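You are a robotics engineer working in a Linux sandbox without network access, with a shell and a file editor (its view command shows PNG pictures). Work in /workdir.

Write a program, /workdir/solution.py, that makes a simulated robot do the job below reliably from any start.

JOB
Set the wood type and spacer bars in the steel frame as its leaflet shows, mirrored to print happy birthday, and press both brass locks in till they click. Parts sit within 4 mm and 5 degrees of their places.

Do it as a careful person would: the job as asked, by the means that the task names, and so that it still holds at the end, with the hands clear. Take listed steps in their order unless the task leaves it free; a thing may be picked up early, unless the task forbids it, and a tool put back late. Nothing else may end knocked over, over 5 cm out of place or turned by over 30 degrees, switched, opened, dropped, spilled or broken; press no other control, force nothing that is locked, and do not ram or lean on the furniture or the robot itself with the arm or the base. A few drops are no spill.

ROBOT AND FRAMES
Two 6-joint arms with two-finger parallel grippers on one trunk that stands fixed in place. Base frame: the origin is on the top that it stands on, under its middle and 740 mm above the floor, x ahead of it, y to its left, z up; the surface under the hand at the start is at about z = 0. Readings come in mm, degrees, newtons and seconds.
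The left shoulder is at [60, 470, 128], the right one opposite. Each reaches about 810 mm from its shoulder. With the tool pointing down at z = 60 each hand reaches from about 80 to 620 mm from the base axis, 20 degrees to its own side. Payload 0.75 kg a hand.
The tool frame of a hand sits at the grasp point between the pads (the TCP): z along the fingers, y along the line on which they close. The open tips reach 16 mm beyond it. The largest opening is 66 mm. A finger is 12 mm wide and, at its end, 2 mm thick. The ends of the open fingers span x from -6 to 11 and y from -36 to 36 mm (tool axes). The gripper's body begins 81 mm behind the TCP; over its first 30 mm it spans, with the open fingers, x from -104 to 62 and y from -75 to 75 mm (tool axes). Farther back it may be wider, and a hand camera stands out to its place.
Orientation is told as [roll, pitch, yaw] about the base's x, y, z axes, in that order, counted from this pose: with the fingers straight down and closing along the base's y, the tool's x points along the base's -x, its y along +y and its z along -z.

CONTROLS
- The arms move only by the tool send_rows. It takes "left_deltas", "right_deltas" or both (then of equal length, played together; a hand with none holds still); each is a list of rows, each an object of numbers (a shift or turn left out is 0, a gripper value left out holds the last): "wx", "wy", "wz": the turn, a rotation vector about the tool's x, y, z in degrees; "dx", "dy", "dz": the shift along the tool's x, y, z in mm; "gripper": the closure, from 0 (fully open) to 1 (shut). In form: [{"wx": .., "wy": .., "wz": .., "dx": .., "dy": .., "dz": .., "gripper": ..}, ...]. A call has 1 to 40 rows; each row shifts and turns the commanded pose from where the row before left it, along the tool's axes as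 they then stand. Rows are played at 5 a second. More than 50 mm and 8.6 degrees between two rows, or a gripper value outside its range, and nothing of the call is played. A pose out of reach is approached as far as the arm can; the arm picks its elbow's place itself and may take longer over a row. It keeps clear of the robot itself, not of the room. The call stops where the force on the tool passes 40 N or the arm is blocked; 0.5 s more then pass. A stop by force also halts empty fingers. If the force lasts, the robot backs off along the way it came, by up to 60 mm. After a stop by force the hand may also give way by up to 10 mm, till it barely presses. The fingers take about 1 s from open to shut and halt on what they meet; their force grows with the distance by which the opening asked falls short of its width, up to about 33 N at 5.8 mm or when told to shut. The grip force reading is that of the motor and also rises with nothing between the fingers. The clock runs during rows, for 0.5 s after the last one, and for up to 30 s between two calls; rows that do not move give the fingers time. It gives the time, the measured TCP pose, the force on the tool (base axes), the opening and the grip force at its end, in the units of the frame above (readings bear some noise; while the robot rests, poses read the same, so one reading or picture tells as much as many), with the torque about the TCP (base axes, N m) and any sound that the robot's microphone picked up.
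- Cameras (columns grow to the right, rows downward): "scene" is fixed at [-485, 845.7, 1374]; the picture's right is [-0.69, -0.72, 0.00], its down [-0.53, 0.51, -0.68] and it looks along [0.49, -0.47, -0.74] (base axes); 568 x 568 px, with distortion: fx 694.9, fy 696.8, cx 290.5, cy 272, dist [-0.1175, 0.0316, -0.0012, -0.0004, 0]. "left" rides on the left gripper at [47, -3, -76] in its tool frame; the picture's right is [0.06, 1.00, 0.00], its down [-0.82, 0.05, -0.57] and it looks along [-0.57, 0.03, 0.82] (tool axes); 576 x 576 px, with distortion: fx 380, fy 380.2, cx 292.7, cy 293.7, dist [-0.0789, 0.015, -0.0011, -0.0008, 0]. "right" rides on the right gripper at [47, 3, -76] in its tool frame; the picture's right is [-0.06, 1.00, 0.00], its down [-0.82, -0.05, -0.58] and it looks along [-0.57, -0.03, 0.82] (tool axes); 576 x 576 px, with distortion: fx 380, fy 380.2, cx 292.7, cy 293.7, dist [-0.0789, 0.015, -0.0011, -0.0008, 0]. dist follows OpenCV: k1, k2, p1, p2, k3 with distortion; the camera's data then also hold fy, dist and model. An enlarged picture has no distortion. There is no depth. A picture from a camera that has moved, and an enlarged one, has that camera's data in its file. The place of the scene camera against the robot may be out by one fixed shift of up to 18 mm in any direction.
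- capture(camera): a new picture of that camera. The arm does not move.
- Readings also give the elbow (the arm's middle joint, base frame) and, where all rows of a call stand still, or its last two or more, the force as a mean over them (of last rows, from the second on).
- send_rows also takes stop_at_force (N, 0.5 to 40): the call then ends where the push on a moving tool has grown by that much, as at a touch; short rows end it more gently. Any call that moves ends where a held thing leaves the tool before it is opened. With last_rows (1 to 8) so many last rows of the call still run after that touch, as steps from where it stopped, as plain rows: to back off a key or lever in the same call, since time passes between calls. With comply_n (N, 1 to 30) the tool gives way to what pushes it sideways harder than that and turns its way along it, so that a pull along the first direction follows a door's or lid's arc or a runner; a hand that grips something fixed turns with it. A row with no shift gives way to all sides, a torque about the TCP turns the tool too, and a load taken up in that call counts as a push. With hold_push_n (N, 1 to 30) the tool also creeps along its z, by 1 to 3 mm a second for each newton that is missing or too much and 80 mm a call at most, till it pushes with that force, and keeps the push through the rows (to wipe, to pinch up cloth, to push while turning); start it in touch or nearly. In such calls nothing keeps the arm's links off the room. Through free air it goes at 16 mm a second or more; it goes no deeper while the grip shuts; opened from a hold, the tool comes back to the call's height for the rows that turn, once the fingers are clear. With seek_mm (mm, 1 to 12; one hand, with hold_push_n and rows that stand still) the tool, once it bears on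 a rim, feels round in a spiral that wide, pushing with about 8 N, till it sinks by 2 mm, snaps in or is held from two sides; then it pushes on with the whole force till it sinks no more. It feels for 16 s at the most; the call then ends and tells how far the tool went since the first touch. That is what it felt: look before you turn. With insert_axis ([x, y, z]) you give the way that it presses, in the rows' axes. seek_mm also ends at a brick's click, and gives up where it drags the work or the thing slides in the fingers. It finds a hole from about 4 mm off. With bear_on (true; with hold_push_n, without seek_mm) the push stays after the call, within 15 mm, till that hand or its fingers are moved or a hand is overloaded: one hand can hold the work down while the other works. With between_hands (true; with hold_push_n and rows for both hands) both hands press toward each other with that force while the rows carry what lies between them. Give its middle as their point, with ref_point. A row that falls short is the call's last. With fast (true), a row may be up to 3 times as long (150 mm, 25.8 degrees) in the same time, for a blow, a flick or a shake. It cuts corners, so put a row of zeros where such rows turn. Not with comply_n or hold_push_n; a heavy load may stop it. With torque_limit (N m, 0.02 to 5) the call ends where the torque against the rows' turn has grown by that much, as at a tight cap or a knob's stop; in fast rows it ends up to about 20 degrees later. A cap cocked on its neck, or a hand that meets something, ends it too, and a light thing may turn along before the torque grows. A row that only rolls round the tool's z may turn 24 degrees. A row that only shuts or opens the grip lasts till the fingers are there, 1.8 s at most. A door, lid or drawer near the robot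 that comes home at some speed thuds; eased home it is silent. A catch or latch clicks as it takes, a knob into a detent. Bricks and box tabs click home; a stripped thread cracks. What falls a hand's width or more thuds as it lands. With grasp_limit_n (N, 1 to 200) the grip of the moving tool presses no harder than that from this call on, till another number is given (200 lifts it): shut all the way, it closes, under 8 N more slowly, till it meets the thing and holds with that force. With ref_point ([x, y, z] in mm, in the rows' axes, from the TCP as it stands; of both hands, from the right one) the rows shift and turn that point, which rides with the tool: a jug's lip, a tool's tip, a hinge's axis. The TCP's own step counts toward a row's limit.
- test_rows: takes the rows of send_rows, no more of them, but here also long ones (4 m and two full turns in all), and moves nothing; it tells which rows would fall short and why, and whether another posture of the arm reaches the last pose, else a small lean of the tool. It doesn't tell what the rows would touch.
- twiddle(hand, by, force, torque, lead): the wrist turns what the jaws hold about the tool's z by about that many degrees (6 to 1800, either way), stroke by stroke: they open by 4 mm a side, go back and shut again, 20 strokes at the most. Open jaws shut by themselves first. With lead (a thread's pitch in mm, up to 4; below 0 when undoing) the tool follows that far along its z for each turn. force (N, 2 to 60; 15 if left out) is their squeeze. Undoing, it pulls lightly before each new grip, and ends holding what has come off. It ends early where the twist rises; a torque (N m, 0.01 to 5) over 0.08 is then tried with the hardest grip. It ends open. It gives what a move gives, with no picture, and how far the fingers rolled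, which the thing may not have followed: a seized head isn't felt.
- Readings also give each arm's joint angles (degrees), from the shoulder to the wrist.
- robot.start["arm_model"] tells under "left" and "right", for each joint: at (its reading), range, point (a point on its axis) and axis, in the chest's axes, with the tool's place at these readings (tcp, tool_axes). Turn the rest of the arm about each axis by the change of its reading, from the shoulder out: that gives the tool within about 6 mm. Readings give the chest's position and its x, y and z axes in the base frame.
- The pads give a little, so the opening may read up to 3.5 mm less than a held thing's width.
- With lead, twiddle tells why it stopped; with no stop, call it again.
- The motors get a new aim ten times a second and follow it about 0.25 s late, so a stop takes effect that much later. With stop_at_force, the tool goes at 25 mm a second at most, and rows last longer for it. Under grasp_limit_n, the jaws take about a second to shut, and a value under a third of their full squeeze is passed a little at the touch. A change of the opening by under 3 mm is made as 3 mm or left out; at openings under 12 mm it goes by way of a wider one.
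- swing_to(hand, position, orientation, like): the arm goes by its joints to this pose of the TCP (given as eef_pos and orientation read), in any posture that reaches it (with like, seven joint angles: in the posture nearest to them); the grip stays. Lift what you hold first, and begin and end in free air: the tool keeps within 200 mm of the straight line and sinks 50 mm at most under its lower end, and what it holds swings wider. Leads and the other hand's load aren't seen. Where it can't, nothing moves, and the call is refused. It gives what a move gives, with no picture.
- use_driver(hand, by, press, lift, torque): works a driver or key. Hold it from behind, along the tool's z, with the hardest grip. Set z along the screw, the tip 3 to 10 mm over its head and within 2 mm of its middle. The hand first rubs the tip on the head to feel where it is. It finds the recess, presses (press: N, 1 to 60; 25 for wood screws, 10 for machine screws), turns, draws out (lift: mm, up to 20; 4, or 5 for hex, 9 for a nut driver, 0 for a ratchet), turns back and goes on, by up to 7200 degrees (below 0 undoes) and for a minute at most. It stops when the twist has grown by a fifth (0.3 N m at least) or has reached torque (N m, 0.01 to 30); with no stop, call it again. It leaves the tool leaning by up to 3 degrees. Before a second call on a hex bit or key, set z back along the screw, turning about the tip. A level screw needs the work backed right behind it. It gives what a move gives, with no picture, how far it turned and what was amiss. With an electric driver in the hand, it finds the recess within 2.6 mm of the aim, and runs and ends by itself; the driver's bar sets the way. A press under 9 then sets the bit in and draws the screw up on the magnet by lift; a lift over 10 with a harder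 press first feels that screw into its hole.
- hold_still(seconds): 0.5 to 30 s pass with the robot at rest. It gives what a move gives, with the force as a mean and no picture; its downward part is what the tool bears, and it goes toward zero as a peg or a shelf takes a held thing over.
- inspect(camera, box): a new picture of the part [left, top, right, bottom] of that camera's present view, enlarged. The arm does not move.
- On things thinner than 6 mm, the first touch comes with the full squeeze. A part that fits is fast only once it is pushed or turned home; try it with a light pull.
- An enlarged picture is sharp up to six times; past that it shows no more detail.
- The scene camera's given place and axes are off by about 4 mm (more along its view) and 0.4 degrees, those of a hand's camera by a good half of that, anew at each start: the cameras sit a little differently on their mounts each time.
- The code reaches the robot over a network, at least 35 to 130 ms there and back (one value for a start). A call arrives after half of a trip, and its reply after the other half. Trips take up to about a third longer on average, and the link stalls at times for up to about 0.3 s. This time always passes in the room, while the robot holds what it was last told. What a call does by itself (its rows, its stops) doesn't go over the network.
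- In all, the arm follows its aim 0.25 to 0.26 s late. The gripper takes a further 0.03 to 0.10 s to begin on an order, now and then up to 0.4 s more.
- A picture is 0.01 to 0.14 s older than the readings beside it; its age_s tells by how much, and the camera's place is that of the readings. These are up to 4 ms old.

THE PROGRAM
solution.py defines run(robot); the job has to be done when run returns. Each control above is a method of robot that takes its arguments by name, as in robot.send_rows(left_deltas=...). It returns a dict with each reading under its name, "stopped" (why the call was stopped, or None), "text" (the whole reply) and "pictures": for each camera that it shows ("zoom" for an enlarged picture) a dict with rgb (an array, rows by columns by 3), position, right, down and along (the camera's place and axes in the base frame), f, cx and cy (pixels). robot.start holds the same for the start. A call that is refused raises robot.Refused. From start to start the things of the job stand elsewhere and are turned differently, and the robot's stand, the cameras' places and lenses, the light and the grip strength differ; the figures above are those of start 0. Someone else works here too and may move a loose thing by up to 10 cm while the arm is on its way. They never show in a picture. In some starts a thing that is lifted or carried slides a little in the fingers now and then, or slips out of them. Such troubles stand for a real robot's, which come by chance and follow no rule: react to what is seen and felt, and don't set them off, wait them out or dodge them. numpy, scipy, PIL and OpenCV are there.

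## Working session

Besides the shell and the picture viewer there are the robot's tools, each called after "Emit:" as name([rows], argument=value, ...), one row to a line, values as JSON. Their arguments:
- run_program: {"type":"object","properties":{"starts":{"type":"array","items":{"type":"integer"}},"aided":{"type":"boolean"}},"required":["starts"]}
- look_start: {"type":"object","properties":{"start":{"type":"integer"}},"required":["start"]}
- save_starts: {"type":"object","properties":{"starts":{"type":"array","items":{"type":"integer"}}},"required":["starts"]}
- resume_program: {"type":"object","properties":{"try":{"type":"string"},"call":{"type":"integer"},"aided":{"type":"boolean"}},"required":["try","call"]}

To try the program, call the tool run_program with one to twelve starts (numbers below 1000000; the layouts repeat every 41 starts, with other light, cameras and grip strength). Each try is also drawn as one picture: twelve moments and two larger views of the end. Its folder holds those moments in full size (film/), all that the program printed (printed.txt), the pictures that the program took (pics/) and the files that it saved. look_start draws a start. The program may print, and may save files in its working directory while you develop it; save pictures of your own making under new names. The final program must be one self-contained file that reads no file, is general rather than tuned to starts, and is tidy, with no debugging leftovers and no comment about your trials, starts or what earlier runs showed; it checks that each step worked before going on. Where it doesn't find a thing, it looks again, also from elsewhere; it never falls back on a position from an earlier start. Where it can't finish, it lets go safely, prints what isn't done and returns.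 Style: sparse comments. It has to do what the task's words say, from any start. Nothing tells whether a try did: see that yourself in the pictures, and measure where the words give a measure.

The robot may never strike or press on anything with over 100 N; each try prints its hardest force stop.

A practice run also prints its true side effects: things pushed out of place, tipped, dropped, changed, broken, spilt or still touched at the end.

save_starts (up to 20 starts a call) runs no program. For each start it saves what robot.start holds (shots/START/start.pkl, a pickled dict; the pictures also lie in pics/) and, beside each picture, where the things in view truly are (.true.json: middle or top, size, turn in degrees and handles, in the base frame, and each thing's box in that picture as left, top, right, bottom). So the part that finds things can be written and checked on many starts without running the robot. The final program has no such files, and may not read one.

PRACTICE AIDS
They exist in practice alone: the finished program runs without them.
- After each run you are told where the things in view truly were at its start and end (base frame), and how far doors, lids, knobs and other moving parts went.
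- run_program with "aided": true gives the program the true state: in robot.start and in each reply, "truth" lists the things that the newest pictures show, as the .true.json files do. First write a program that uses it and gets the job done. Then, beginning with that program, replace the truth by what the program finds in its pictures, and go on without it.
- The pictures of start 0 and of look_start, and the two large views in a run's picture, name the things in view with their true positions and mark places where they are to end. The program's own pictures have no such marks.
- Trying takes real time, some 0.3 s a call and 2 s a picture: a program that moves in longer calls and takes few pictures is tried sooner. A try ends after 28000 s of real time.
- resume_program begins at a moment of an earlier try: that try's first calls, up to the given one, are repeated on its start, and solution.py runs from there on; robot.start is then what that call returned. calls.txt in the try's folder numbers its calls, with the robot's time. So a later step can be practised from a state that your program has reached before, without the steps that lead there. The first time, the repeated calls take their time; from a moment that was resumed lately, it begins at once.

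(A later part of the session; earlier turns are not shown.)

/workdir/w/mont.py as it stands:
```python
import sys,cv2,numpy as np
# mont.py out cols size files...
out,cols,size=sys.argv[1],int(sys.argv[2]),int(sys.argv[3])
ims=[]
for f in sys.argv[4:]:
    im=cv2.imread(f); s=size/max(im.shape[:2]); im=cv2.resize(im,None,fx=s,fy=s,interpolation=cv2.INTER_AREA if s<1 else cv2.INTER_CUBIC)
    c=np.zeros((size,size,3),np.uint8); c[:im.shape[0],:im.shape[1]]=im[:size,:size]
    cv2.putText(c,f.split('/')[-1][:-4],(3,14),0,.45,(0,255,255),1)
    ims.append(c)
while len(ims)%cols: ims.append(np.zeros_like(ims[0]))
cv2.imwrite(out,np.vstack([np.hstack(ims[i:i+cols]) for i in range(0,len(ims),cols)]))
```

```bash
cd /workdir/w; cat dev.py build.py runlib.py ed.py t_plan.py t_stray.py
```

```text
import pickle,copyreg,time,os,sys,traceback
np.set_printoptions(precision=1,suppress=True,linewidth=200)
def _part(n): return PARTS[n]
class Spy:
    def __init__(s,r): s.r=r;s.n=0;s.Refused=r.Refused;s.start=r.start;s.t=r.start.get('t',0)
    def __getattr__(s,k):
        f=getattr(s.r,k)
        def g(**kw):
            s.n+=1;out=f(**kw);s.t=out.get('t',s.t)
            if out.get('stopped'): print('  STOP',s.n,out['stopped'])
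            for key in out:
                if 'sound' in key or 'hear' in key: print('  SOUND',s.n,key,out[key])
            return out
        return g
def freeze(job):
    def th(t): return None if t is None else {**t.__dict__,'part':t.part.name,'slot':None if t.slot is None else SLOTS.index(t.slot)}
    d={k:v for k,v in job.__dict__.items() if k in('frame','slab','tried','astray')}
    return dict(d=d,things=[th(t) for t in job.things],placed=[th(t) for t in job.placed],active=job.active and job.active.name,
      missing=[p.name for p in job.missing],strays=[job.things.index(t) for t in job.strays if t in job.things],clicked=[job.placed.index(t) for t in job.clicked],unfelt=job.unfelt is not None,
      arms=[{**{k:v for k,v in a.__dict__.items() if k not in('robot','reply')},'held':a.held and dict(part=a.held.part.name,G=a.held.G,width=a.held.width,rest=a.held.rest),'lost':th(getattr(a,'lost',None))} for a in job.arms])
def thaw(job,S):
    def th(d):
        if d is None: return None
        t=Thing(PARTS[d['part']],d['T']);t.__dict__.update({k:v for k,v in d.items() if k!='part'});t.slot=None if t.slot is None else SLOTS[t.slot];return t
    job.__dict__.update(S['d']);job.things=[th(d) for d in S['things']];job.placed=[th(d) for d in S['placed']]
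    for t,s in zip(job.placed,SLOTS): t.slot=t.slot or s
    job.missing=[PARTS[n] for n in S.get('missing',[])];job.strays=[job.things[i] for i in S.get('strays',[])];job.clicked=[job.placed[i] for i in S.get('clicked',[])]
    job.unfelt=job.placed[-1] if S.get('unfelt') else None
    for a,d in zip(job.arms,S['arms']): 
        a.__dict__.update(d);a.lost=th(d.get('lost'));h=d['held']
        if h: a.held=Grasp(a,Thing(PARTS[h['part']],np.eye(4)),np.eye(4),h.get('G',h.get('T')),66);a.held.rest=h.get('rest');a.held.thing.score=150
    job.active=next((a for a in job.arms if a.name==S['active']),None)
VIEWS={};MOVES=[]
def desc(t): return f'{t.part.name}{"" if t.upright else "_"}@{t.p.round().astype(int).tolist()} {t.score:.0f}/{t.lead:.0f}'
def instrument(job,spy):
    def wrap(cls,name,post):
        f=getattr(cls,name)
        def g(self,*a,**k):
            out=f(self,*a,**k);post(self,out,*a,**k);return out
        setattr(cls,name,g)
    def pv(arm,v): VIEWS[spy.n]=dict(T=v.T,tool=v.tool,op=arm.opening,arm=arm.name,state=freeze(job));v.n=spy.n
    wrap(Arm,'view',pv)
    f0=Arm.follow
    def fo(arm,qs,*a,**k):
        g0,a0=arm.goal,arm.q;out=f0(arm,qs,*a,**k);MOVES.append((spy.n,arm.name,g0,a0,np.array(qs),arm.q,k.get('touching',False),arm.held is not None));return out
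    Arm.follow=fo
    wrap(Job,'inspect',lambda j,o,t,g:print(f'  [{spy.n}] inspect',desc(t),'->',o and desc(o)))
    wrap(Job,'pick',lambda j,o,g:print(f'  [{spy.n}] pick',g.arm.name,o,'open %.1f/%.1f'%(g.arm.opening,g.width),'tilt %.0f'%np.degrees(np.arcsin(g.T[2,0])),'q',g.arm.q.round(),'' if g.rest is None else f'rest {g.rest[:3,3]}'))
    def ps(j,o,a):
        j.F=o[1];print(f'  [{spy.n}] sight F',untwist(o[1]),a.held and f'G {untwist(inv(pose(leaning(a.side,25)))@pose(a.held.G[:3,:3]))[3:]} pad {apply(a.held.G,(3.8,0,11))} q{a.held.quality:.2f}')
    wrap(Job,'sight',ps)
    wrap(Job,'measure',lambda j,o,v,F,t:(o is not None and (not o or t is j.placed[-1] or np.abs(error(t)[[0,1,5]]).max()>1.7 and t.slot.p[0]>j.placed[-1].slot.p[0] or VERBOSE)) and print('      meas',t.part.name,o,error(t)[[0,1,5]],'q%.2f'%t.quality))
    wrap(Job,'stroke',lambda j,o,s,*a:print(f'  [{spy.n}] stroke',len(s),j.active.name,np.array(o)))
    wrap(Job,'stray_in',lambda j,o,v,F,p,*a:print(f'  [{spy.n}] stray_in',p.name,o and (desc(o),o.T[2,:3].round(2),round(o.quality,2))))
    def pg(arm,o,path,*a,touching=False,**k):
        F=getattr(job,'F',None)
        if touching and F is not None and not np.isscalar(path[-1]) and norm(path[-1][:2,3]-F[:2,3])<105:
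            slot=next((s for s in SLOTS if all(t.slot is not s for t in job.placed)),None)
            M=(lambda T:untwist(inv(F@slot.T)@T@inv(arm.held.G))) if arm.held and slot else (lambda T:apply(inv(F)@T,(0,0,16)))
            print('     ',M(path[-1]).round(1),'->',M(arm.T).round(1),'' if arm.held else arm.reply[arm.name+'_wrist_force'])
    wrap(Arm,'glide',pg)
VERBOSE=False
class Until(Exception): pass
def run(robot):
    if QUIET: OUT=sys.stdout;LOG=sys.stdout=open('log.txt','w')
    spy=Spy(robot);job=Job(spy);instrument(job,spy)
    try:
        if RESUME:
            S=pickle.load(open(RESUME,'rb'));thaw(job,S);spy.n=S['n']
            if 'adrift' not in S['arms'][0]:
                for a in job.arms: a.aim=a.aim_for(a.q);a.adrift=True
        else:
            job.explore();print('frame',untwist(job.frame));print('slab',np.array(job.slab),[desc(t) for t in job.things],'cpu %.0f'%time.process_time())
        adv=job.advance;seen=set()
        def advance():
            i=len(job.placed)+len(job.clicked)
            if i not in seen: pickle.dump({**freeze(job),'n':spy.n},open(f'state{i}.pkl','wb'))
            seen.add(i)
            print('== step',i,'call',spy.n,'t',spy.t,'cpu %.0f'%time.process_time())
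            if i>=UNTIL: raise Until()
            adv()
        job.advance=advance
        try: job.work();job.withdraw();print('DONE t',spy.t,job.shortcomings())
        except Until: pass
        if EXTRA: EXTRA(job,spy)
    except Exception: traceback.print_exc(file=sys.stdout,limit=-4)
    finally:
        pickle.dump(dict(views=VIEWS,moves=MOVES),open('dev.pkl','wb'));sys.stdout.flush()
        if QUIET: LOG.close();sys.stdout=OUT;L=open('log.txt').read().splitlines();print('\n'.join(([l for l in L if l.startswith('Trying') or 'STOP' in l or 'SOUND' in l and 'snap' not in l][:8]+[l for l in L if l.startswith('==')][-1:]+L[-1:])))
import glob,sys
s=''.join(open(f).read() for f in sorted(glob.glob('/workdir/w/src/*.py')))
for f in sys.argv[1:]: s+='\n'+open(f).read()
open('/workdir/solution.py','w').write(s)
exec(open('/workdir/w/lib.py').read())
import pickle,json,glob,os
from PIL import Image
class R0:
    Refused=Exception
    def __init__(s,start): s.start=start
def load_run(d):
    D=pickle.load(open(d+'/dev.pkl','rb'))
    files=sorted([f for f in glob.glob(d+'/pics/*.png') if not os.path.basename(f).startswith('000_')],key=lambda f:int(os.path.basename(f).split('_')[0]))
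    files=files[len(files)-len(D['views']):]
    out={}
    for (n,v),f in zip(sorted(D['views'].items()),files):
        j=json.load(open(f[:-3]+'json'));j['rgb']=np.array(Image.open(f).convert('RGB'))
        V=View(j,v['T']);V.tool=v['tool'];V.open=V.free.copy();V.state=v['state'];V.file=f;V.op=v['op'];V.arm=v['arm']
        for P in finger_points(v['op'],1.0): V.cover(V.free,apply(V.tool,P))
        out[n]=V
    return out,D['moves']
_d=open('/workdir/w/dev.py').read()
exec(_d[_d.index('def freeze'):_d.index('VIEWS=')]);exec(_d[_d.index('def desc'):_d.index('def instrument')])
def offline(S):
    if isinstance(S,str): S=pickle.load(open(S,'rb'))
    job=Job(R0({f'{n}_{k}':v for n,s in(('left',1),('right',-1)) for k,v in dict(orientation=[0,0,0],eef_pos=[300,200*s,200],opening=66).items()}));thaw(job,S);return job
def sub(f,a,b,n=1):
    f='/workdir/w/'+f;s=open(f).read(); assert s.count(a)==n,(f,a,s.count(a)); open(f,'w').write(s.replace(a,b))
def between(f,a,b,new):
    f='/workdir/w/'+f;s=open(f).read(); i=s.index(a); j=s.index(b,i) if b else len(s); open(f,'w').write(s[:i]+new+s[j:])
exec(open('runlib.py').read());exec(open('oracle.py').read())
import collections
from multiprocessing import Pool
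def truth(s):
    T={}
    for f in glob.glob(f'../shots/{s}/pics/*.true.json'):
        for t in json.load(open(f))['things']: T[t['name'],tuple(t['centre'])]=t
    return list(T.values())
def one(s):
    rng=np.random.default_rng(s+SEED);job=offline('../runs/017_start0/state18.pkl');job.placed=[];job.things=[];job.tried=[];ASKED[0]=0
    for a in job.arms:
        a.x[:6]=rng.normal(0,1,6)*(1.5,1.5,1.5,3,2,3);a.robot=Oracle(a);a.q=a.goal=a.joints(pose(DOWN,(300,200*a.side,150)));a.aim=a.aim_for(a.q)
    job.use=lambda arm:None
    L=truth(s);c=[t for t in L if 'frame' in t['name']][0]['centre'];job.frame=shift(c[0],c[1],9);job.slab=(c[0]-132,c[0]+206,c[1]-400,c[1]+400)
    for t in L:
        if 'block' not in t['name']: continue
        part=PARTS['flower' if 'flower' in t['name'] else t['name'][7].upper()];p=np.array(t['centre'],float);R=Rz(t['yaw']+90)
        if t['tilt']>45: R=R@Rx(90*rng.choice([-1,1]))
        elif t['tilt']>5:
            ls=[l for l,g,lo in job.rests_at(p[:2]) if lo>2]
            if ls: R=ls[0]@R
        job.things.append(Thing(part,pose(R,p-R[:,2]*1.5),200))
    for name,n in (('bar',3),('lock',2)):
        part=PARTS[name]
        while n:
            R=Rz(rng.uniform(0,360))@(Ry(90) if name=='lock' else EYE)
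            t=Thing(part,pose(R,(rng.uniform(job.slab[0]+30,job.slab[1]-20),rng.uniform(job.slab[2]+30,job.slab[3]-30),9+part.drop(R))),600)
            P=apply(t.T,part.rim[0])
            if Obstacles([o.box for o in job.things]+moved(job.frame,FRAME.solids)+ROBOT+job.leaflet()).clearance(P)>12: job.things.append(t);n-=1
    out=[];t0=time.time();n=collections.Counter()
    for slot in SLOTS:
        cand=[t for t in job.things if t.part is slot.part]
        if not cand: continue
        t=max(cand,key=lambda t:t.upright);d=desc(t)
        for k in range(7):
            g=job.plan(t,job.frame@slot.T)
            if g is None: out.append(f'NONE{k} {d} {desc(t)}');break
            room=job.obstacles(t).room(g.T,g.opening)
            if room<0.7: out.append(f'tight{room:.1f} '+desc(t))
            a=g.arm;old=a.q,a.opening;job.things.remove(t);a.q=a.goal=a.joints(above(g.T,60));a.aim=a.aim_for(a.q);a.held=g;a.opening=g.width
            dest=above((job.frame@slot.T if g.rest is None else g.rest)@g.G,40)
            if job.route(a,dest,0) is None: out.append('NOROUTE '+desc(t))
            a.held=None;a.q=a.goal=a.joints(dest);a.aim=a.aim_for(a.q)
            if g.rest is None: n[k]+=1;break
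            t=Thing(t.part,shift(*rng.normal(0,2,2))@g.rest@pose(turn(g.rest[2,:3]*rng.normal(0,3))),200);job.things.append(t)
        else: out.append('LOOP '+d)
        if t in job.things: job.things.remove(t)
        job.placed.append(Thing(slot.part,slot.T))
    return f'{s} {c[:2]} {dict(sorted(n.items()))} {time.time()-t0:.0f}s asked {ASKED[0]} {out}'
SEED=int(sys.argv[1]) if len(sys.argv)>1 else 0
if __name__=='__main__':
    for l in Pool(2).imap(one,range(41)): print(l,flush=True)
exec(open('runlib.py').read())
import re
d=sys.argv[1]
V,_=load_run(d)
ims=[]
for l in open(d+'/printed.txt'):
    m=re.match(r'\s+\[(\d+)\] stray_in (\w+)',l)
    if not m: continue
    n,name=int(m[1]),m[2];v=V[n];im=v.rgb.copy()
    nxt=[k for k in V if k>n]
    job=offline(v.state);arm=job.active;arm.view=lambda:v;arm.held=None
    _,F=job.sight(arm)
    t=job.stray_in(v,F,PARTS[name],job.strays[-1].p if job.strays and not job.missing else None)
    if t: draw(v,t.part,t.T,im)
    cv2.putText(im,f'{n} {t and desc(t)}',(5,560),0,.7,(255,0,255),2)
    ims.append(cv2.resize(im,(400,400),interpolation=cv2.INTER_AREA))
save(ims[:20],4)
```

```bash
cd /workdir/w; grep -n "bar\|Trying\|== step\|stroke" ../runs/028_start26/log.txt | head -150
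```

```text
2:slab [ 196.   536.  -397.2  404.8] ['flower@[413, 159, 19] 251/100', 'Y@[478, 151, 20] 228/91', 'flower@[385, 218, 19] 223/89', 'T@[156, -108, 11] 221/83', 'I@[515, -38, 19] 215/86', 'P@[344, -336, 20] 207/83', 'P@[122, 201, 12] 202/81', 'A@[189, 364, 18] 191/76', 'B@[293, -391, 17] 188/75', 'H@[327, -214, 19] 188/75', 'H@[245, -378, 19] 185/74', 'R@[357, -140, 18] 182/38', 'flower_@[168, -251, 14] 171/36', 'lock_@[469, 51, 15] 217/0', 'bar@[385, 355, 16] 572/229', 'bar@[492, 317, 18] 536/214', 'A@[294, -292, 18] 141/56', 'lock_@[406, -194, 15] 189/28', 'bar@[551, -335, 10] 463/185', 'D@[227, 281, 20] 128/32'] cpu 55
3:== step 0 call 53 t 88.3 cpu 55
4:  [55] inspect bar@[385, 355, 16] 572/229 -> bar@[383, 353, 16] 348/139
11:      meas bar True [-5.  -0.7  0.1] q0.89
12:== step 1 call 66 t 150.0 cpu 58
15:  [71] stroke 1 left [6.1]
17:      meas bar True [-0.4 -0.2  0. ] q0.85
26:== step 2 call 87 t 205.2 cpu 63
35:== step 3 call 101 t 242.4 cpu 67
44:== step 4 call 119 t 281.6 cpu 72
53:== step 5 call 133 t 319.3 cpu 77
56:Trying again: the P slipped out of the hand
57:== step 5 call 146 t 344.0 cpu 83
66:== step 6 call 163 t 377.1 cpu 86
77:== step 7 call 189 t 446.8 cpu 94
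86:== step 8 call 202 t 476.9 cpu 97
87:  [204] inspect bar@[492, 317, 18] 536/214 -> bar@[502, 349, 16] 356/142
93:Trying again: the bar does not go in
94:== step 8 call 215 t 511.0 cpu 100
100:      meas bar True [-21.7   0.4   0.1] q0.59
101:== step 9 call 223 t 527.4 cpu 102
105:  [230] stroke 2 left [12.4 27. ]
107:      meas bar True [-21.9   0.6  -0.1] q0.64
111:  [239] stroke 2 left [13.6 14.5]
114:  [245] stroke 1 right [26.7]
118:  [252] stroke 2 right [24.5 20.3]
119:== step 9 call 252 t 612.2 cpu 103
122:  [257] stroke 1 right [6.4]
124:      meas bar True [-0.2  0.4 -0.1] q0.77
133:== step 10 call 276 t 668.5 cpu 108
142:== step 11 call 292 t 711.5 cpu 111
153:== step 12 call 319 t 781.1 cpu 117
162:== step 13 call 336 t 813.8 cpu 122
171:== step 14 call 353 t 849.1 cpu 127
180:== step 15 call 369 t 885.1 cpu 131
184:Trying again: the A slipped out of the hand
185:== step 15 call 380 t 910.5 cpu 136
196:== step 15 call 387 t 925.9 cpu 140
207:== step 16 call 403 t 962.1 cpu 144
223:== step 17 call 445 t 1062.7 cpu 156
233:  [464] stroke 8 right [16.7 16.8 17.  16.1 16.  14.7 15.7 15.5]
236:  [468] inspect bar@[551, -335, 10] 463/185 -> bar@[550, -335, 7] 328/131
239:Trying again: the bar slipped out of the hand
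240:== step 17 call 476 t 1156.6 cpu 162
241:  [478] inspect bar@[305, -258, 17] 454/182 -> bar@[305, -258, 17] 311/124
249:Trying again: the bar does not go in
250:== step 17 call 490 t 1191.5 cpu 166
257:Trying again: the bar does not go in
260:== step 17 call 506 t 1224.7 cpu 168
261:  [508] inspect bar@[281, -187, 16] 311/0 -> None
262:  [510] inspect bar@[281, -187, 16] 311/0 -> bar@[277, -194, 17] 371/148
264:Trying again: the bar slipped out of the hand
265:== step 17 call 516 t 1252.0 cpu 173
267:  [518] stray_in bar ('bar@[337, -21, 30] 513/0', array([-0.,  0.,  1.]), np.float64(0.71))
268:== step 17 call 518 t 1257.7 cpu 176
270:  [520] stray_in bar ('bar@[338, -19, 41] 249/0', array([ 0.1, -0. ,  1. ]), np.float64(0.78))
272:Trying again: the stray bar was not caught
273:== step 17 call 524 t 1287.1 cpu 185
275:      meas bar True [ 4.  -0.9  0. ] q0.56
276:  [526] stray_in bar ('bar@[337, -14, 34] 508/0', array([-0. , -0.1,  1. ]), np.float64(0.75))
277:== step 17 call 526 t 1291.6 cpu 189
279:  [528] stray_in bar ('bar@[337, -10, 33] 476/0', array([-0., -0.,  1.]), np.float64(0.77))
281:Trying again: the stray bar was not caught
282:== step 17 call 531 t 1316.8 cpu 196
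284:      meas bar True [ 4.  -0.8 -0.1] q0.58
285:  [533] stray_in bar ('bar@[332, -22, 39] 493/0', array([-0. ,  0.1,  1. ]), np.float64(0.68))
286:== step 17 call 533 t 1321.3 cpu 200
288:  [535] stray_in bar ('bar@[332, -13, 47] 340/0', array([-0.1,  0. ,  1. ]), np.float64(0.72))
290:Trying again: the stray bar was not caught
291:== step 17 call 539 t 1344.3 cpu 202
293:      meas bar True [ 4.  -0.7 -0.1] q0.56
294:  [541] stray_in bar ('bar@[332, -22, 39] 514/0', array([ 0., -0.,  1.]), np.float64(0.72))
295:== step 17 call 541 t 1348.8 cpu 205
297:  [543] stray_in bar ('bar@[332, -8, 47] 371/0', array([0., 0., 1.]), np.float64(0.77))
299:Trying again: the stray bar was not caught
300:== step 17 call 548 t 1374.6 cpu 208
302:      meas bar True [ 4.  -0.6 -0.4] q0.49
303:  [550] stray_in bar ('bar@[332, -23, 39] 523/0', array([0., 0., 1.]), np.float64(0.72))
304:== step 17 call 550 t 1379.3 cpu 211
306:  [553] stray_in bar ('bar@[332, -6, 47] 371/0', array([-0.,  0.,  1.]), np.float64(0.77))
308:Trying again: the stray bar was not caught
309:== step 17 call 557 t 1407.2 cpu 214
311:      meas bar True [ 4.1 -0.7 -0.1] q0.58
312:  [559] stray_in bar ('bar@[332, -22, 39] 496/0', array([0., 0., 1.]), np.float64(0.68))
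313:== step 17 call 559 t 1411.7 cpu 216
315:  [561] stray_in bar ('bar@[332, -6, 47] 370/0', array([-0., -0.,  1.]), np.float64(0.77))
317:Trying again: the stray bar was not caught
318:== step 17 call 566 t 1435.6 cpu 217
320:      meas bar True [ 4.  -0.6 -0.3] q0.50
321:  [568] stray_in bar ('bar@[332, -24, 39] 524/0', array([0., 0., 1.]), np.float64(0.73))
322:== step 17 call 568 t 1440.3 cpu 220
324:  [571] stray_in bar ('bar@[332, -15, 48] 355/0', array([-0.,  0.,  1.]), np.float64(0.72))
326:Trying again: the stray bar was not caught
327:== step 17 call 575 t 1466.3 cpu 222
329:  [577] stray_in bar ('bar@[332, -22, 39] 486/0', array([-0., -0.,  1.]), np.float64(0.68))
330:== step 17 call 577 t 1470.8 cpu 225
332:  [579] stray_in bar ('bar@[333, -13, 43] 353/0', array([ 0.1, -0.1,  1. ]), np.float64(0.68))
334:Trying again: the stray bar was not caught
335:== step 17 call 583 t 1493.2 cpu 227
337:      meas bar True [ 1.5 -0.8 -2.1] q0.52
338:  [585] stray_in bar ('bar@[327, -22, 41] 538/0', array([0. , 0.1, 1. ]), np.float64(0.76))
339:== step 17 call 585 t 1497.8 cpu 231
341:  [587] stray_in bar ('bar@[327, -18, 39] 380/0', array([ 0., -0.,  1.]), np.float64(0.58))
343:Trying again: the stray bar was not caught
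344:== step 17 call 592 t 1526.0 cpu 233
346:      meas bar True [ 1.4 -0.4 -2.2] q0.53
347:      meas bar False [-0.3 -0.8 -0.1] q0.39
348:  [594] stray_in bar ('bar@[327, -23, 42] 543/0', array([0. , 0.1, 1. ]), np.float64(0.75))
349:== step 17 call 594 t 1530.7 cpu 237
351:  [597] stray_in bar ('bar@[326, -33, 41] 427/0', array([0.1, 0. , 1. ]), np.float64(0.81))
353:Trying again: the stray bar was not caught
354:== step 17 call 601 t 1558.5 cpu 240
356:      meas bar True [ 1.4 -0.8 -2.4] q0.53
357:      meas bar False [-0.3 -0.8 -0.1] q0.39
358:  [603] stray_in bar ('bar@[323, -31, 38] 513/0', array([-0. ,  0.1,  1. ]), np.float64(0.74))
359:== step 17 call 603 t 1561.2 cpu 243
361:  [605] stray_in bar ('bar@[324, -35, 39] 403/0', array([ 0., -0.,  1.]), np.float64(0.73))
363:Trying again: the stray bar was not caught
364:== step 17 call 609 t 1582.7 cpu 245
366:      meas bar True [ 1.8 -0.7 -2.3] q0.47
367:      meas bar False [-0.3 -0.8 -0.1] q0.42
368:  [611] stray_in bar ('bar@[323, -31, 39] 528/0', array([-0. ,  0.1,  1. ]), np.float64(0.75))
369:== step 17 call 611 t 1587.2 cpu 247
371:  [613] stray_in bar ('bar@[323, -37, 40] 387/0', array([ 0. , -0.1,  1. ]), np.float64(0.7))
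373:Trying again: the stray bar was not caught
374:== step 17 call 617 t 1609.9 cpu 249
376:      meas bar True [ 1.9 -0.8 -2.2] q0.49
377:      meas bar False [-0.3 -0.8 -0.1] q0.38
378:  [619] stray_in bar ('bar@[323, -30, 39] 508/0', array([-0. ,  0.1,  1. ]), np.float64(0.73))
379:== step 17 call 619 t 1612.4 cpu 251
381:  [621] stray_in bar ('bar@[324, -36, 39] 380/0', array([ 0. , -0.1,  1. ]), np.float64(0.69))
383:Trying again: the stray bar was not caught
384:== step 17 call 626 t 1634.1 cpu 253
386:      meas bar True [ 2.2 -0.8 -2.2] q0.48
387:  [628] stray_in bar ('bar@[337, -15, 33] 544/0', array([-0. , -0.1,  1. ]), np.float64(0.79))
388:== step 17 call 628 t 1638.6 cpu 255
390:  [630] stray_in bar ('bar@[338, -13, 34] 446/0', array([-0., -0.,  1.]), np.float64(0.69))
392:Trying again: the stray bar was not caught
405:<run_path>.Mishap: the stray bar was not caught
415:<run_path>.Failure: the stray bar was not caught
```

```bash
cd /workdir/w; python3 mont.py /tmp/m.png 4 400 $(for s in 15 17 19 20 21 24 26 27 28 29 57 66; do ls ../runs/028_start$s/pics/*.png | sort -t/ -k5 -n | tail -1; done); ls /tmp/m.png
```

```text
/tmp/m.png
```

View /tmp/m.png

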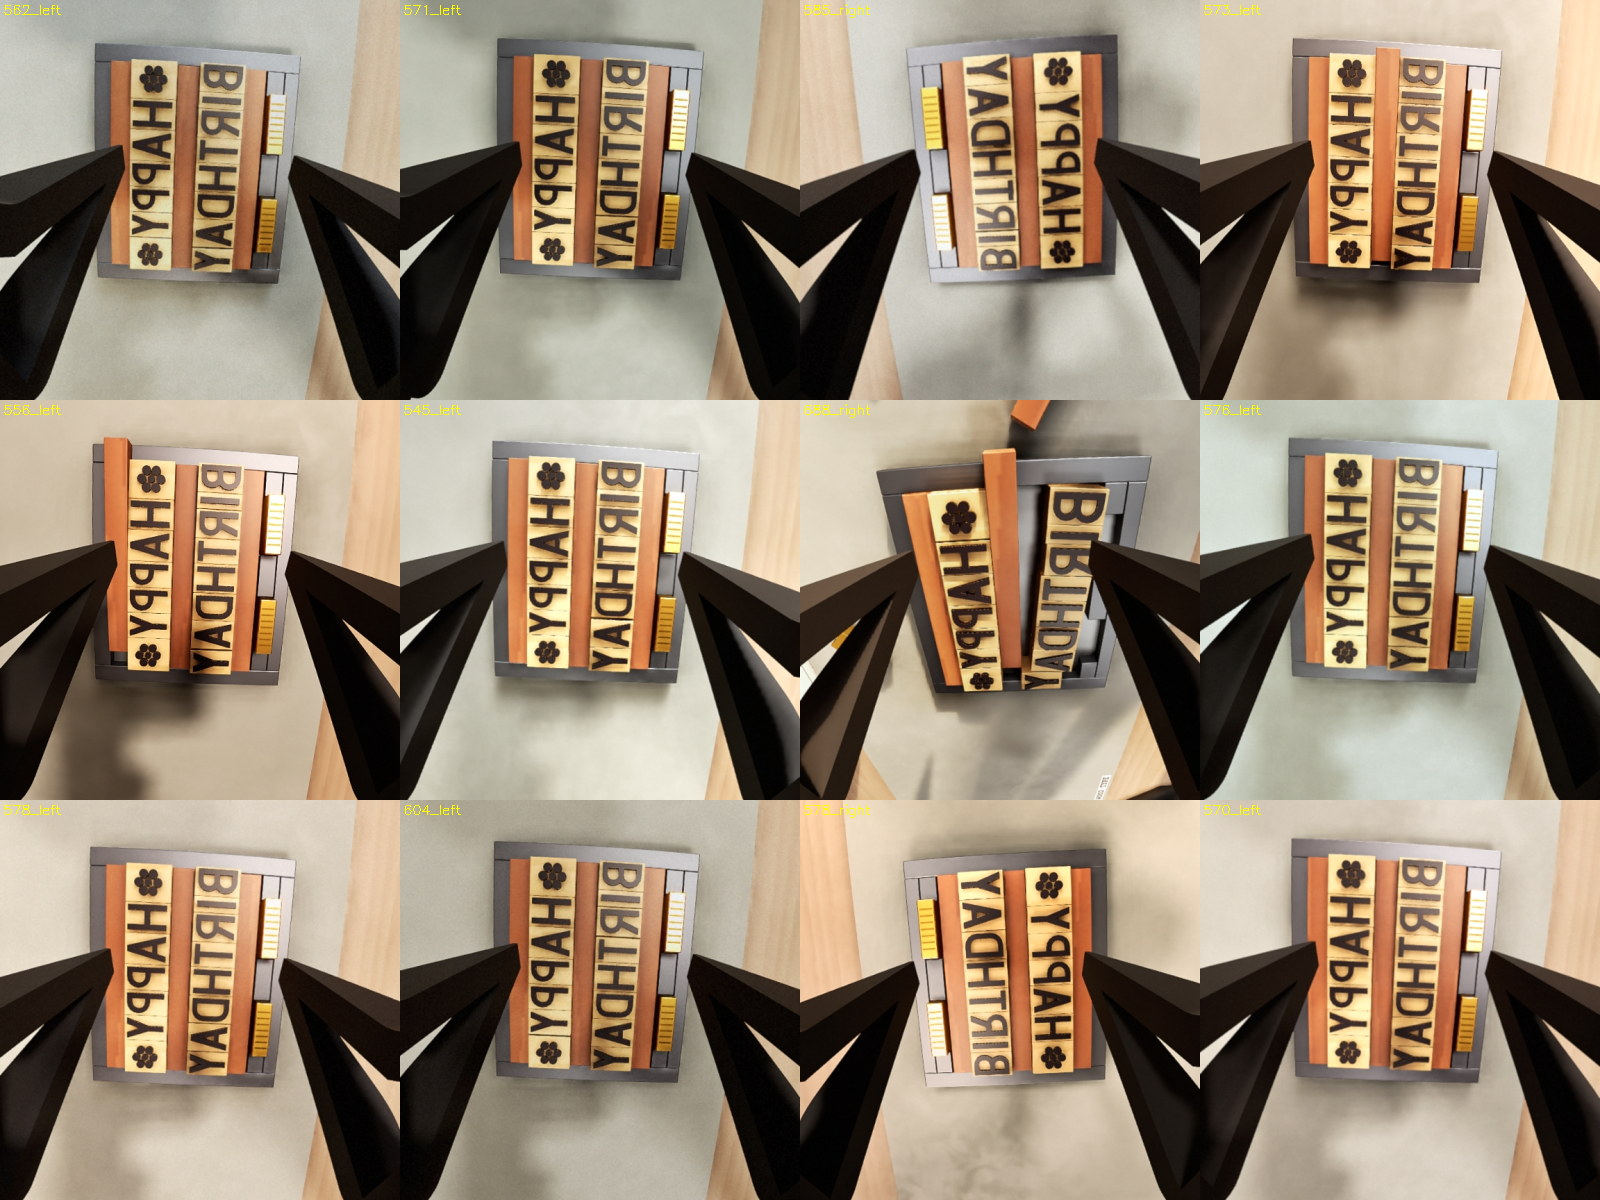

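```bash
cd /workdir/w; sed -n 3,26p ../runs/028_start21/log.txt; tail -4 ../runs/028_start21/log.txt; grep -n "bar" ../runs/028_start21/log.txt | tail -12; echo; awk '/== step 8 /,/== step 10 /' ../runs/028_start20/log.txt; tail -3 ../runs/028_start20/log.txt
```

```text
== step 0 call 53 t 84.1 cpu 51
  [55] inspect bar@[381, 325, 18] 680/272 -> bar@[384, 334, 18] 346/138
  [58] pick left True open 15.8/17.0 tilt 26 q [  2.   6. 115.  26.  67.  71.] 
  [60] sight F [325.8   0.7   8.    0.   -0.1  -0.5] G [-0.2  0.8  0.5] pad [ 0.3 36.5  4. ] q0.65
      [-10.   4.  10.   5.  -0.  -0.] -> [-9.5  3.3 13.   4.7 -0.3  0.2] 
      [-10.   -4.    9.5   5.   -0.   -0. ] -> [-8.  -5.1 11.7  4.7 -0.   0.2] 
      [-10.  -2.  -2.   0.   0.   0.] -> [-9.8 -3.5  2.6 -0.5 -0.4 -0.1] 
  [66] sight F [327.   -1.4   9.5  -0.1   0.   -0.3] None
      meas bar True [-11.   -0.5  -0.1] q0.74
== step 1 call 66 t 148.0 cpu 56
  [68] sight F [326.2  -1.5   8.8   0.1   0.1  -0.3] None
      [54.3 -0.7 10.6] -> [47.1 -3.6 10.3] [-1.3, -1.8, 0.1]
  [71] stroke 1 left [7.4]
  [73] sight F [326.9  -1.    9.6   0.2  -0.1  -0.4] None
      meas bar True [ 0.9 -0.8  1.2] q0.80
  [75] inspect flower@[519, 301, 19] 283/113 -> flower@[519, 301, 20] 217/87
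  [79] pick left True open 32.9/34.0 tilt 25 q [  24.   15.  101.  -14.   42. -149.] 
  [81] sight F [326.6  -1.5   9.9   0.2  -0.1  -0.2] G [-0.5 -1.1 -0.6] pad [0.2 0.5 5.2] q0.65
      [-10.    6.    2.5  -0.   -0.    0. ] -> [-11.4   5.9   1.5   0.    0.3   0.1] 
      [-10.  -3.   2.  -0.  -0.   0.] -> [-9.2 -0.   0.5  0.4  0.1  0.2] 
      [-10.   -2.   -2.5  -0.   -0.    0. ] -> [-9.2 -0.2  0.2  0.  -0.1 -0.1] 
  [87] sight F [327.3  -1.4  10.    0.3  -0.3  -0.3] None
      meas flower True [-10.8   0.7  -0.1] q0.78
== step 2 call 87 t 205.9 cpu 62
      [-61.2  43.8  14.5] -> [-61.3  44.1  27.9] [-5.1, 9.5, 14.5]
  [502] sight F [327.2  -0.7   9.1   0.   -0.4  -0.5] None
      meas lock True [ 0.2 -0.7 -0.2] q0.72
DONE t 1230.9 []
2:slab [ 192.6  532.6 -400.9  399.1] ['flower@[519, 301, 19] 283/113', 'flower@[358, 200, 19] 246/98', 'H@[117, -55, 10] 244/98', 'H@[478, -65, 20] 243/97', 'Y@[409, 160, 20] 230/92', 'A@[268, -295, 19] 227/91', 'P@[301, -135, 20] 211/84', 'R@[493, -113, 19] 209/84', 'P@[481, 40, 19] 207/59', 'D@[290, 386, 19] 205/77', 'Y@[201, -150, 20] 192/77', 'bar@[381, 325, 18] 680/272', 'bar@[459, 240, 17] 635/254', 'T@[165, 215, 9] 171/69', 'B@[299, -232, 19] 148/59', 'A@[237, 236, 19] 147/59', 'I@[325, 327, 19] 147/59', 'lock_@[361, -294, 15] 187/40', 'lock_@[387, -149, 15] 187/31', 'bar@[457, -364, 18] 474/190', 'H@[394, 90, 19] 70/27', 'H_@[262, 389, 20] 49/20'] cpu 51
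4:  [55] inspect bar@[381, 325, 18] 680/272 -> bar@[384, 334, 18] 346/138
11:      meas bar True [-11.   -0.5  -0.1] q0.74
17:      meas bar True [ 0.9 -0.8  1.2] q0.80
88:  [203] inspect bar@[459, 240, 17] 635/254 -> bar@[457, 238, 18] 376/150
95:      meas bar True [-21.6  -1.   -0.4] q0.86
101:      meas bar True [-0.1 -0.6  0.1] q0.85
191:  [388] inspect bar@[457, -364, 18] 474/190 -> bar@[459, -366, 17] 430/172

== step 8 call 222 t 515.0 cpu 83
  [224] inspect bar@[361, 455, 17] 529/211 -> bar@[366, 459, 6] 429/171
  [228] pick left True open 15.8/17.0 tilt 28 q [-4. 22. 93.  6. 91. 14.] 
  [230] sight F [325.9  50.9   8.7   0.1  -0.1   0.5] G [0.3 3.1 0.3] pad [-0.3 38.8 -4.9] q0.66
      [-23.2   4.   10.    5.   -0.   -0. ] -> [-22.    3.6  13.2   4.7  -0.1   0. ] 
      [-23.2  -4.    9.5   5.   -0.   -0. ] -> [-24.   -4.2   9.5   5.2  -0.   -0.1] 
      [-23.2  -2.   -2.    0.    0.   -0. ] -> [-22.5  -5.    3.6  -0.4  -0.1   0.1] 
Trying again: the bar does not go in
== step 8 call 235 t 548.9 cpu 86
  [237] sight F [325.   51.2   8.6   0.1  -0.1   0.4] G [ 0.5  0.5 -0. ] pad [-0.2 39.2 -6.3] q0.80
      [-23.2   4.   10.    5.    0.    0. ] -> [-23.8   4.4   8.9   5.1   0.1   0.2] 
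      [-23.2  -4.    9.5   5.    0.    0. ] -> [-23.6  -0.8   7.2   5.3   0.2   0.3] 
      [-23.2  -2.   -2.    0.    0.   -0. ] -> [-20.8  -4.2   5.2  -0.9  -0.5   0.4] 
  [243] sight F [325.7  50.9   8.8   0.1   0.    0.5] None
      meas bar True [-21.4   0.6   0.1] q0.75
== step 9 call 243 t 564.2 cpu 86
  [245] sight F [325.7  51.9   8.8   0.    0.3   0.6] None
      [ 3.3  0.4 10.6] -> [-4.1 -2.6 10. ] [-0.7, -0.9, -1.0]
  [248] stroke 1 left [7.]
  [250] sight F [327.2  50.9   9.2   0.1  -0.    0.7] None
      meas bar True [-0.3 -1.2 -0.1] q0.76
  [255] inspect B@[161, -353, 10] 160/64 -> B@[162, -353, 11] 225/90
  [260] pick right True open 32.8/34.0 tilt 32 q [ 34.  -9. 135.  12.  86.  15.] 
  [263] sight F [326.7  50.7   9.1   0.   -0.1   0.4] G [0.6 8.4 0. ] pad [0.2 3.9 4.5] q0.81
      [-10.    6.    2.5  -0.   -0.   -0. ] -> [-9.5  9.4  4.6  0.4 -0.2  0.1] 
      [-10.  -3.   2.  -0.  -0.  -0.] -> [-9.9  0.3  2.8  0.5 -0.1 -0.1] 
      [-10.   -2.   -2.5  -0.   -0.   -0. ] -> [-11.1   2.2   0.7   0.5  -0.4  -0. ] 
  [269] sight F [326.9  50.6   9.1  -0.1  -0.1   0.5] None
      meas B True [-11.2   2.5   0.2] q0.72
== step 10 call 269 t 621.5 cpu 92
  [520] sight F [327.5  51.3   9.   -0.   -0.    0.6] None
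      meas lock True [0.6 0.3 0.2] q0.67
DONE t 1258.3 []
```

```bash
cd /workdir/w; cat t_pics.py lib.py t_meas.py
```

```text
import sys
exec(open('/workdir/w/runlib.py').read())
D=pickle.load(open(sys.argv[1]+'/dev.pkl','rb'))
files=sorted([f for f in glob.glob(sys.argv[1]+'/pics/*.png') if not os.path.basename(f).startswith('000_')],key=lambda f:int(os.path.basename(f).split('_')[0]))
files=files[len(files)-len(D['views']):]
print(' '.join(f for n,f in zip(sorted(D['views']),files) if int(sys.argv[2])<=n<=int(sys.argv[3])))
import glob,pickle,sys,time,json
for f in sorted(glob.glob('/workdir/w/src/*.py')): exec(compile(open(f).read(),f,'exec'))
np.set_printoptions(precision=2,suppress=True,linewidth=200)
def jts(r,h): return np.delete(np.array(r[h+'_joint angles']),2)
def draw(view,shape,T,im,fit=None,col=(0,255,0)):
    seen=fit.seen if fit else ~hidden(shape.P,apply(inv(T),view.eye),shape.solids)
    k=im.shape[0]/576
    for i,(u,v) in enumerate(view.project(apply(T,shape.P[seen]))):
        m=fit.match[i] if fit else 1
        if abs(u)<2000 and abs(v)<2000: cv2.circle(im,(round((u+.5)*k-.5),round((v+.5)*k-.5)),1,(255*(1-m),255*m,0) if fit else col,-1)
def save(ims,cols,name='/workdir/w/a.png'):
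    ims=list(ims);ims+=[ims[0]*0]*(-len(ims)%cols)
    cv2.imwrite(name,np.vstack([np.hstack(ims[i:i+cols]) for i in range(0,len(ims),cols)])[...,::-1])
exec(open('runlib.py').read())
from multiprocessing import Pool
def letter_match(view, part, T):
    uv = view.project(part.face @ T[:, :3, :3].transpose(0, 2, 1) + T[:, None, :3, 3])
    seen = sample(view.free, uv, cv2.INTER_NEAREST)
    a, b = (unit(seen * (m - ((m * seen).sum(1) / (seen.sum(1) + 1e-6))[:, None])) for m in (sample(view.log, uv) @ (-2, 0, 1), part.pattern))
    return (a * b).sum(1), seen.mean(1)
NUDGES=np.array([pose(Rz(a),(x,y,0)) for x,y,a in grid(np.arange(-9,9.1,1.5),np.arange(-7.5,7.6,1.5),range(-20,21,5))])
def one(s):
    V,_=load_run(f'../runs/023_start{s}');out=[];last=0
    for n,v in V.items():
        k=len(v.state['placed'])
        job=offline(v.state);arm=job.active
        if k==0 or arm.held or norm(v.tool[:2,3]-job.frame[:2,3])>110: continue
        arm.view=lambda:v
        try: _,F=job.sight(arm)
        except Mishap: continue
        for i,t in enumerate(job.placed):
            if i<k-2 and (n*7+i)%6 and not (t.part.kind=='bar' and i==17): continue
            part=t.part
            others=[Thing(o.part,F@o.T).box for o in job.placed if o is not t]+moved(F,FRAME.solids)
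            T=F@level(t.T,FLOOR+part.half[2]);t0=time.time()
            P=part.rim[0];vis=v.sees(apply(T,P[P[:,2]>part.half[2]-.1])).mean()
            if vis<.4: continue
            m=0
            if part.kind=='block':
                ps=T@NUDGES;mm,sn=letter_match(v,part,ps);j=(mm*np.minimum(sn+.3,1)).argmax();T=ps[j];m=mm[j]
            cov=doubt(2,2,.2,.3,.3,3)
            seated=track(v,part,T,cov,others,1.0 if part.kind=='block' else 2.0)
            a=np.degrees(5/part.half[1])
            alts=[track(v,part,seated.T@pose(Rx(r),(0,0,z)),doubt(4,4,1,1,2,3),others) for r,z in((a,5),(-a,5),(0,10))]
            free=v.fit(part,seated.T,doubt(3,3,4,5,5,3),(5,3,2,1.5,1),others)
            d=untwist(inv(F@SLOTS[i].T)@seated.T)
            out.append(dict(s=s,n=n,i=i,name=part.name,kind=part.kind,new=k>last and i==k-1,vis=vis,m=m,q=seated.quality,cnt=len(seated.match),alt=[f.quality-seated.quality for f in alts],d=d,free=untwist(inv(seated.T)@free.T),fq=free.quality,t=time.time()-t0))
        last=k
    return out
if __name__=='__main__':
    R=sum(Pool(2).map(one,[1,2,3,5,11,13,16,22,25,30,37,38]),[])
    pickle.dump(R,open('meas.pkl','wb'));print(len(R),np.mean([r['t'] for r in R]))
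```

```bash
cd /workdir/w; python3 mont.py /tmp/m.png 4 400 $(python3 t_pics.py ../runs/028_start21 55 73) $(python3 t_pics.py ../runs/028_start20 224 250)
```

```text
(no output)
```

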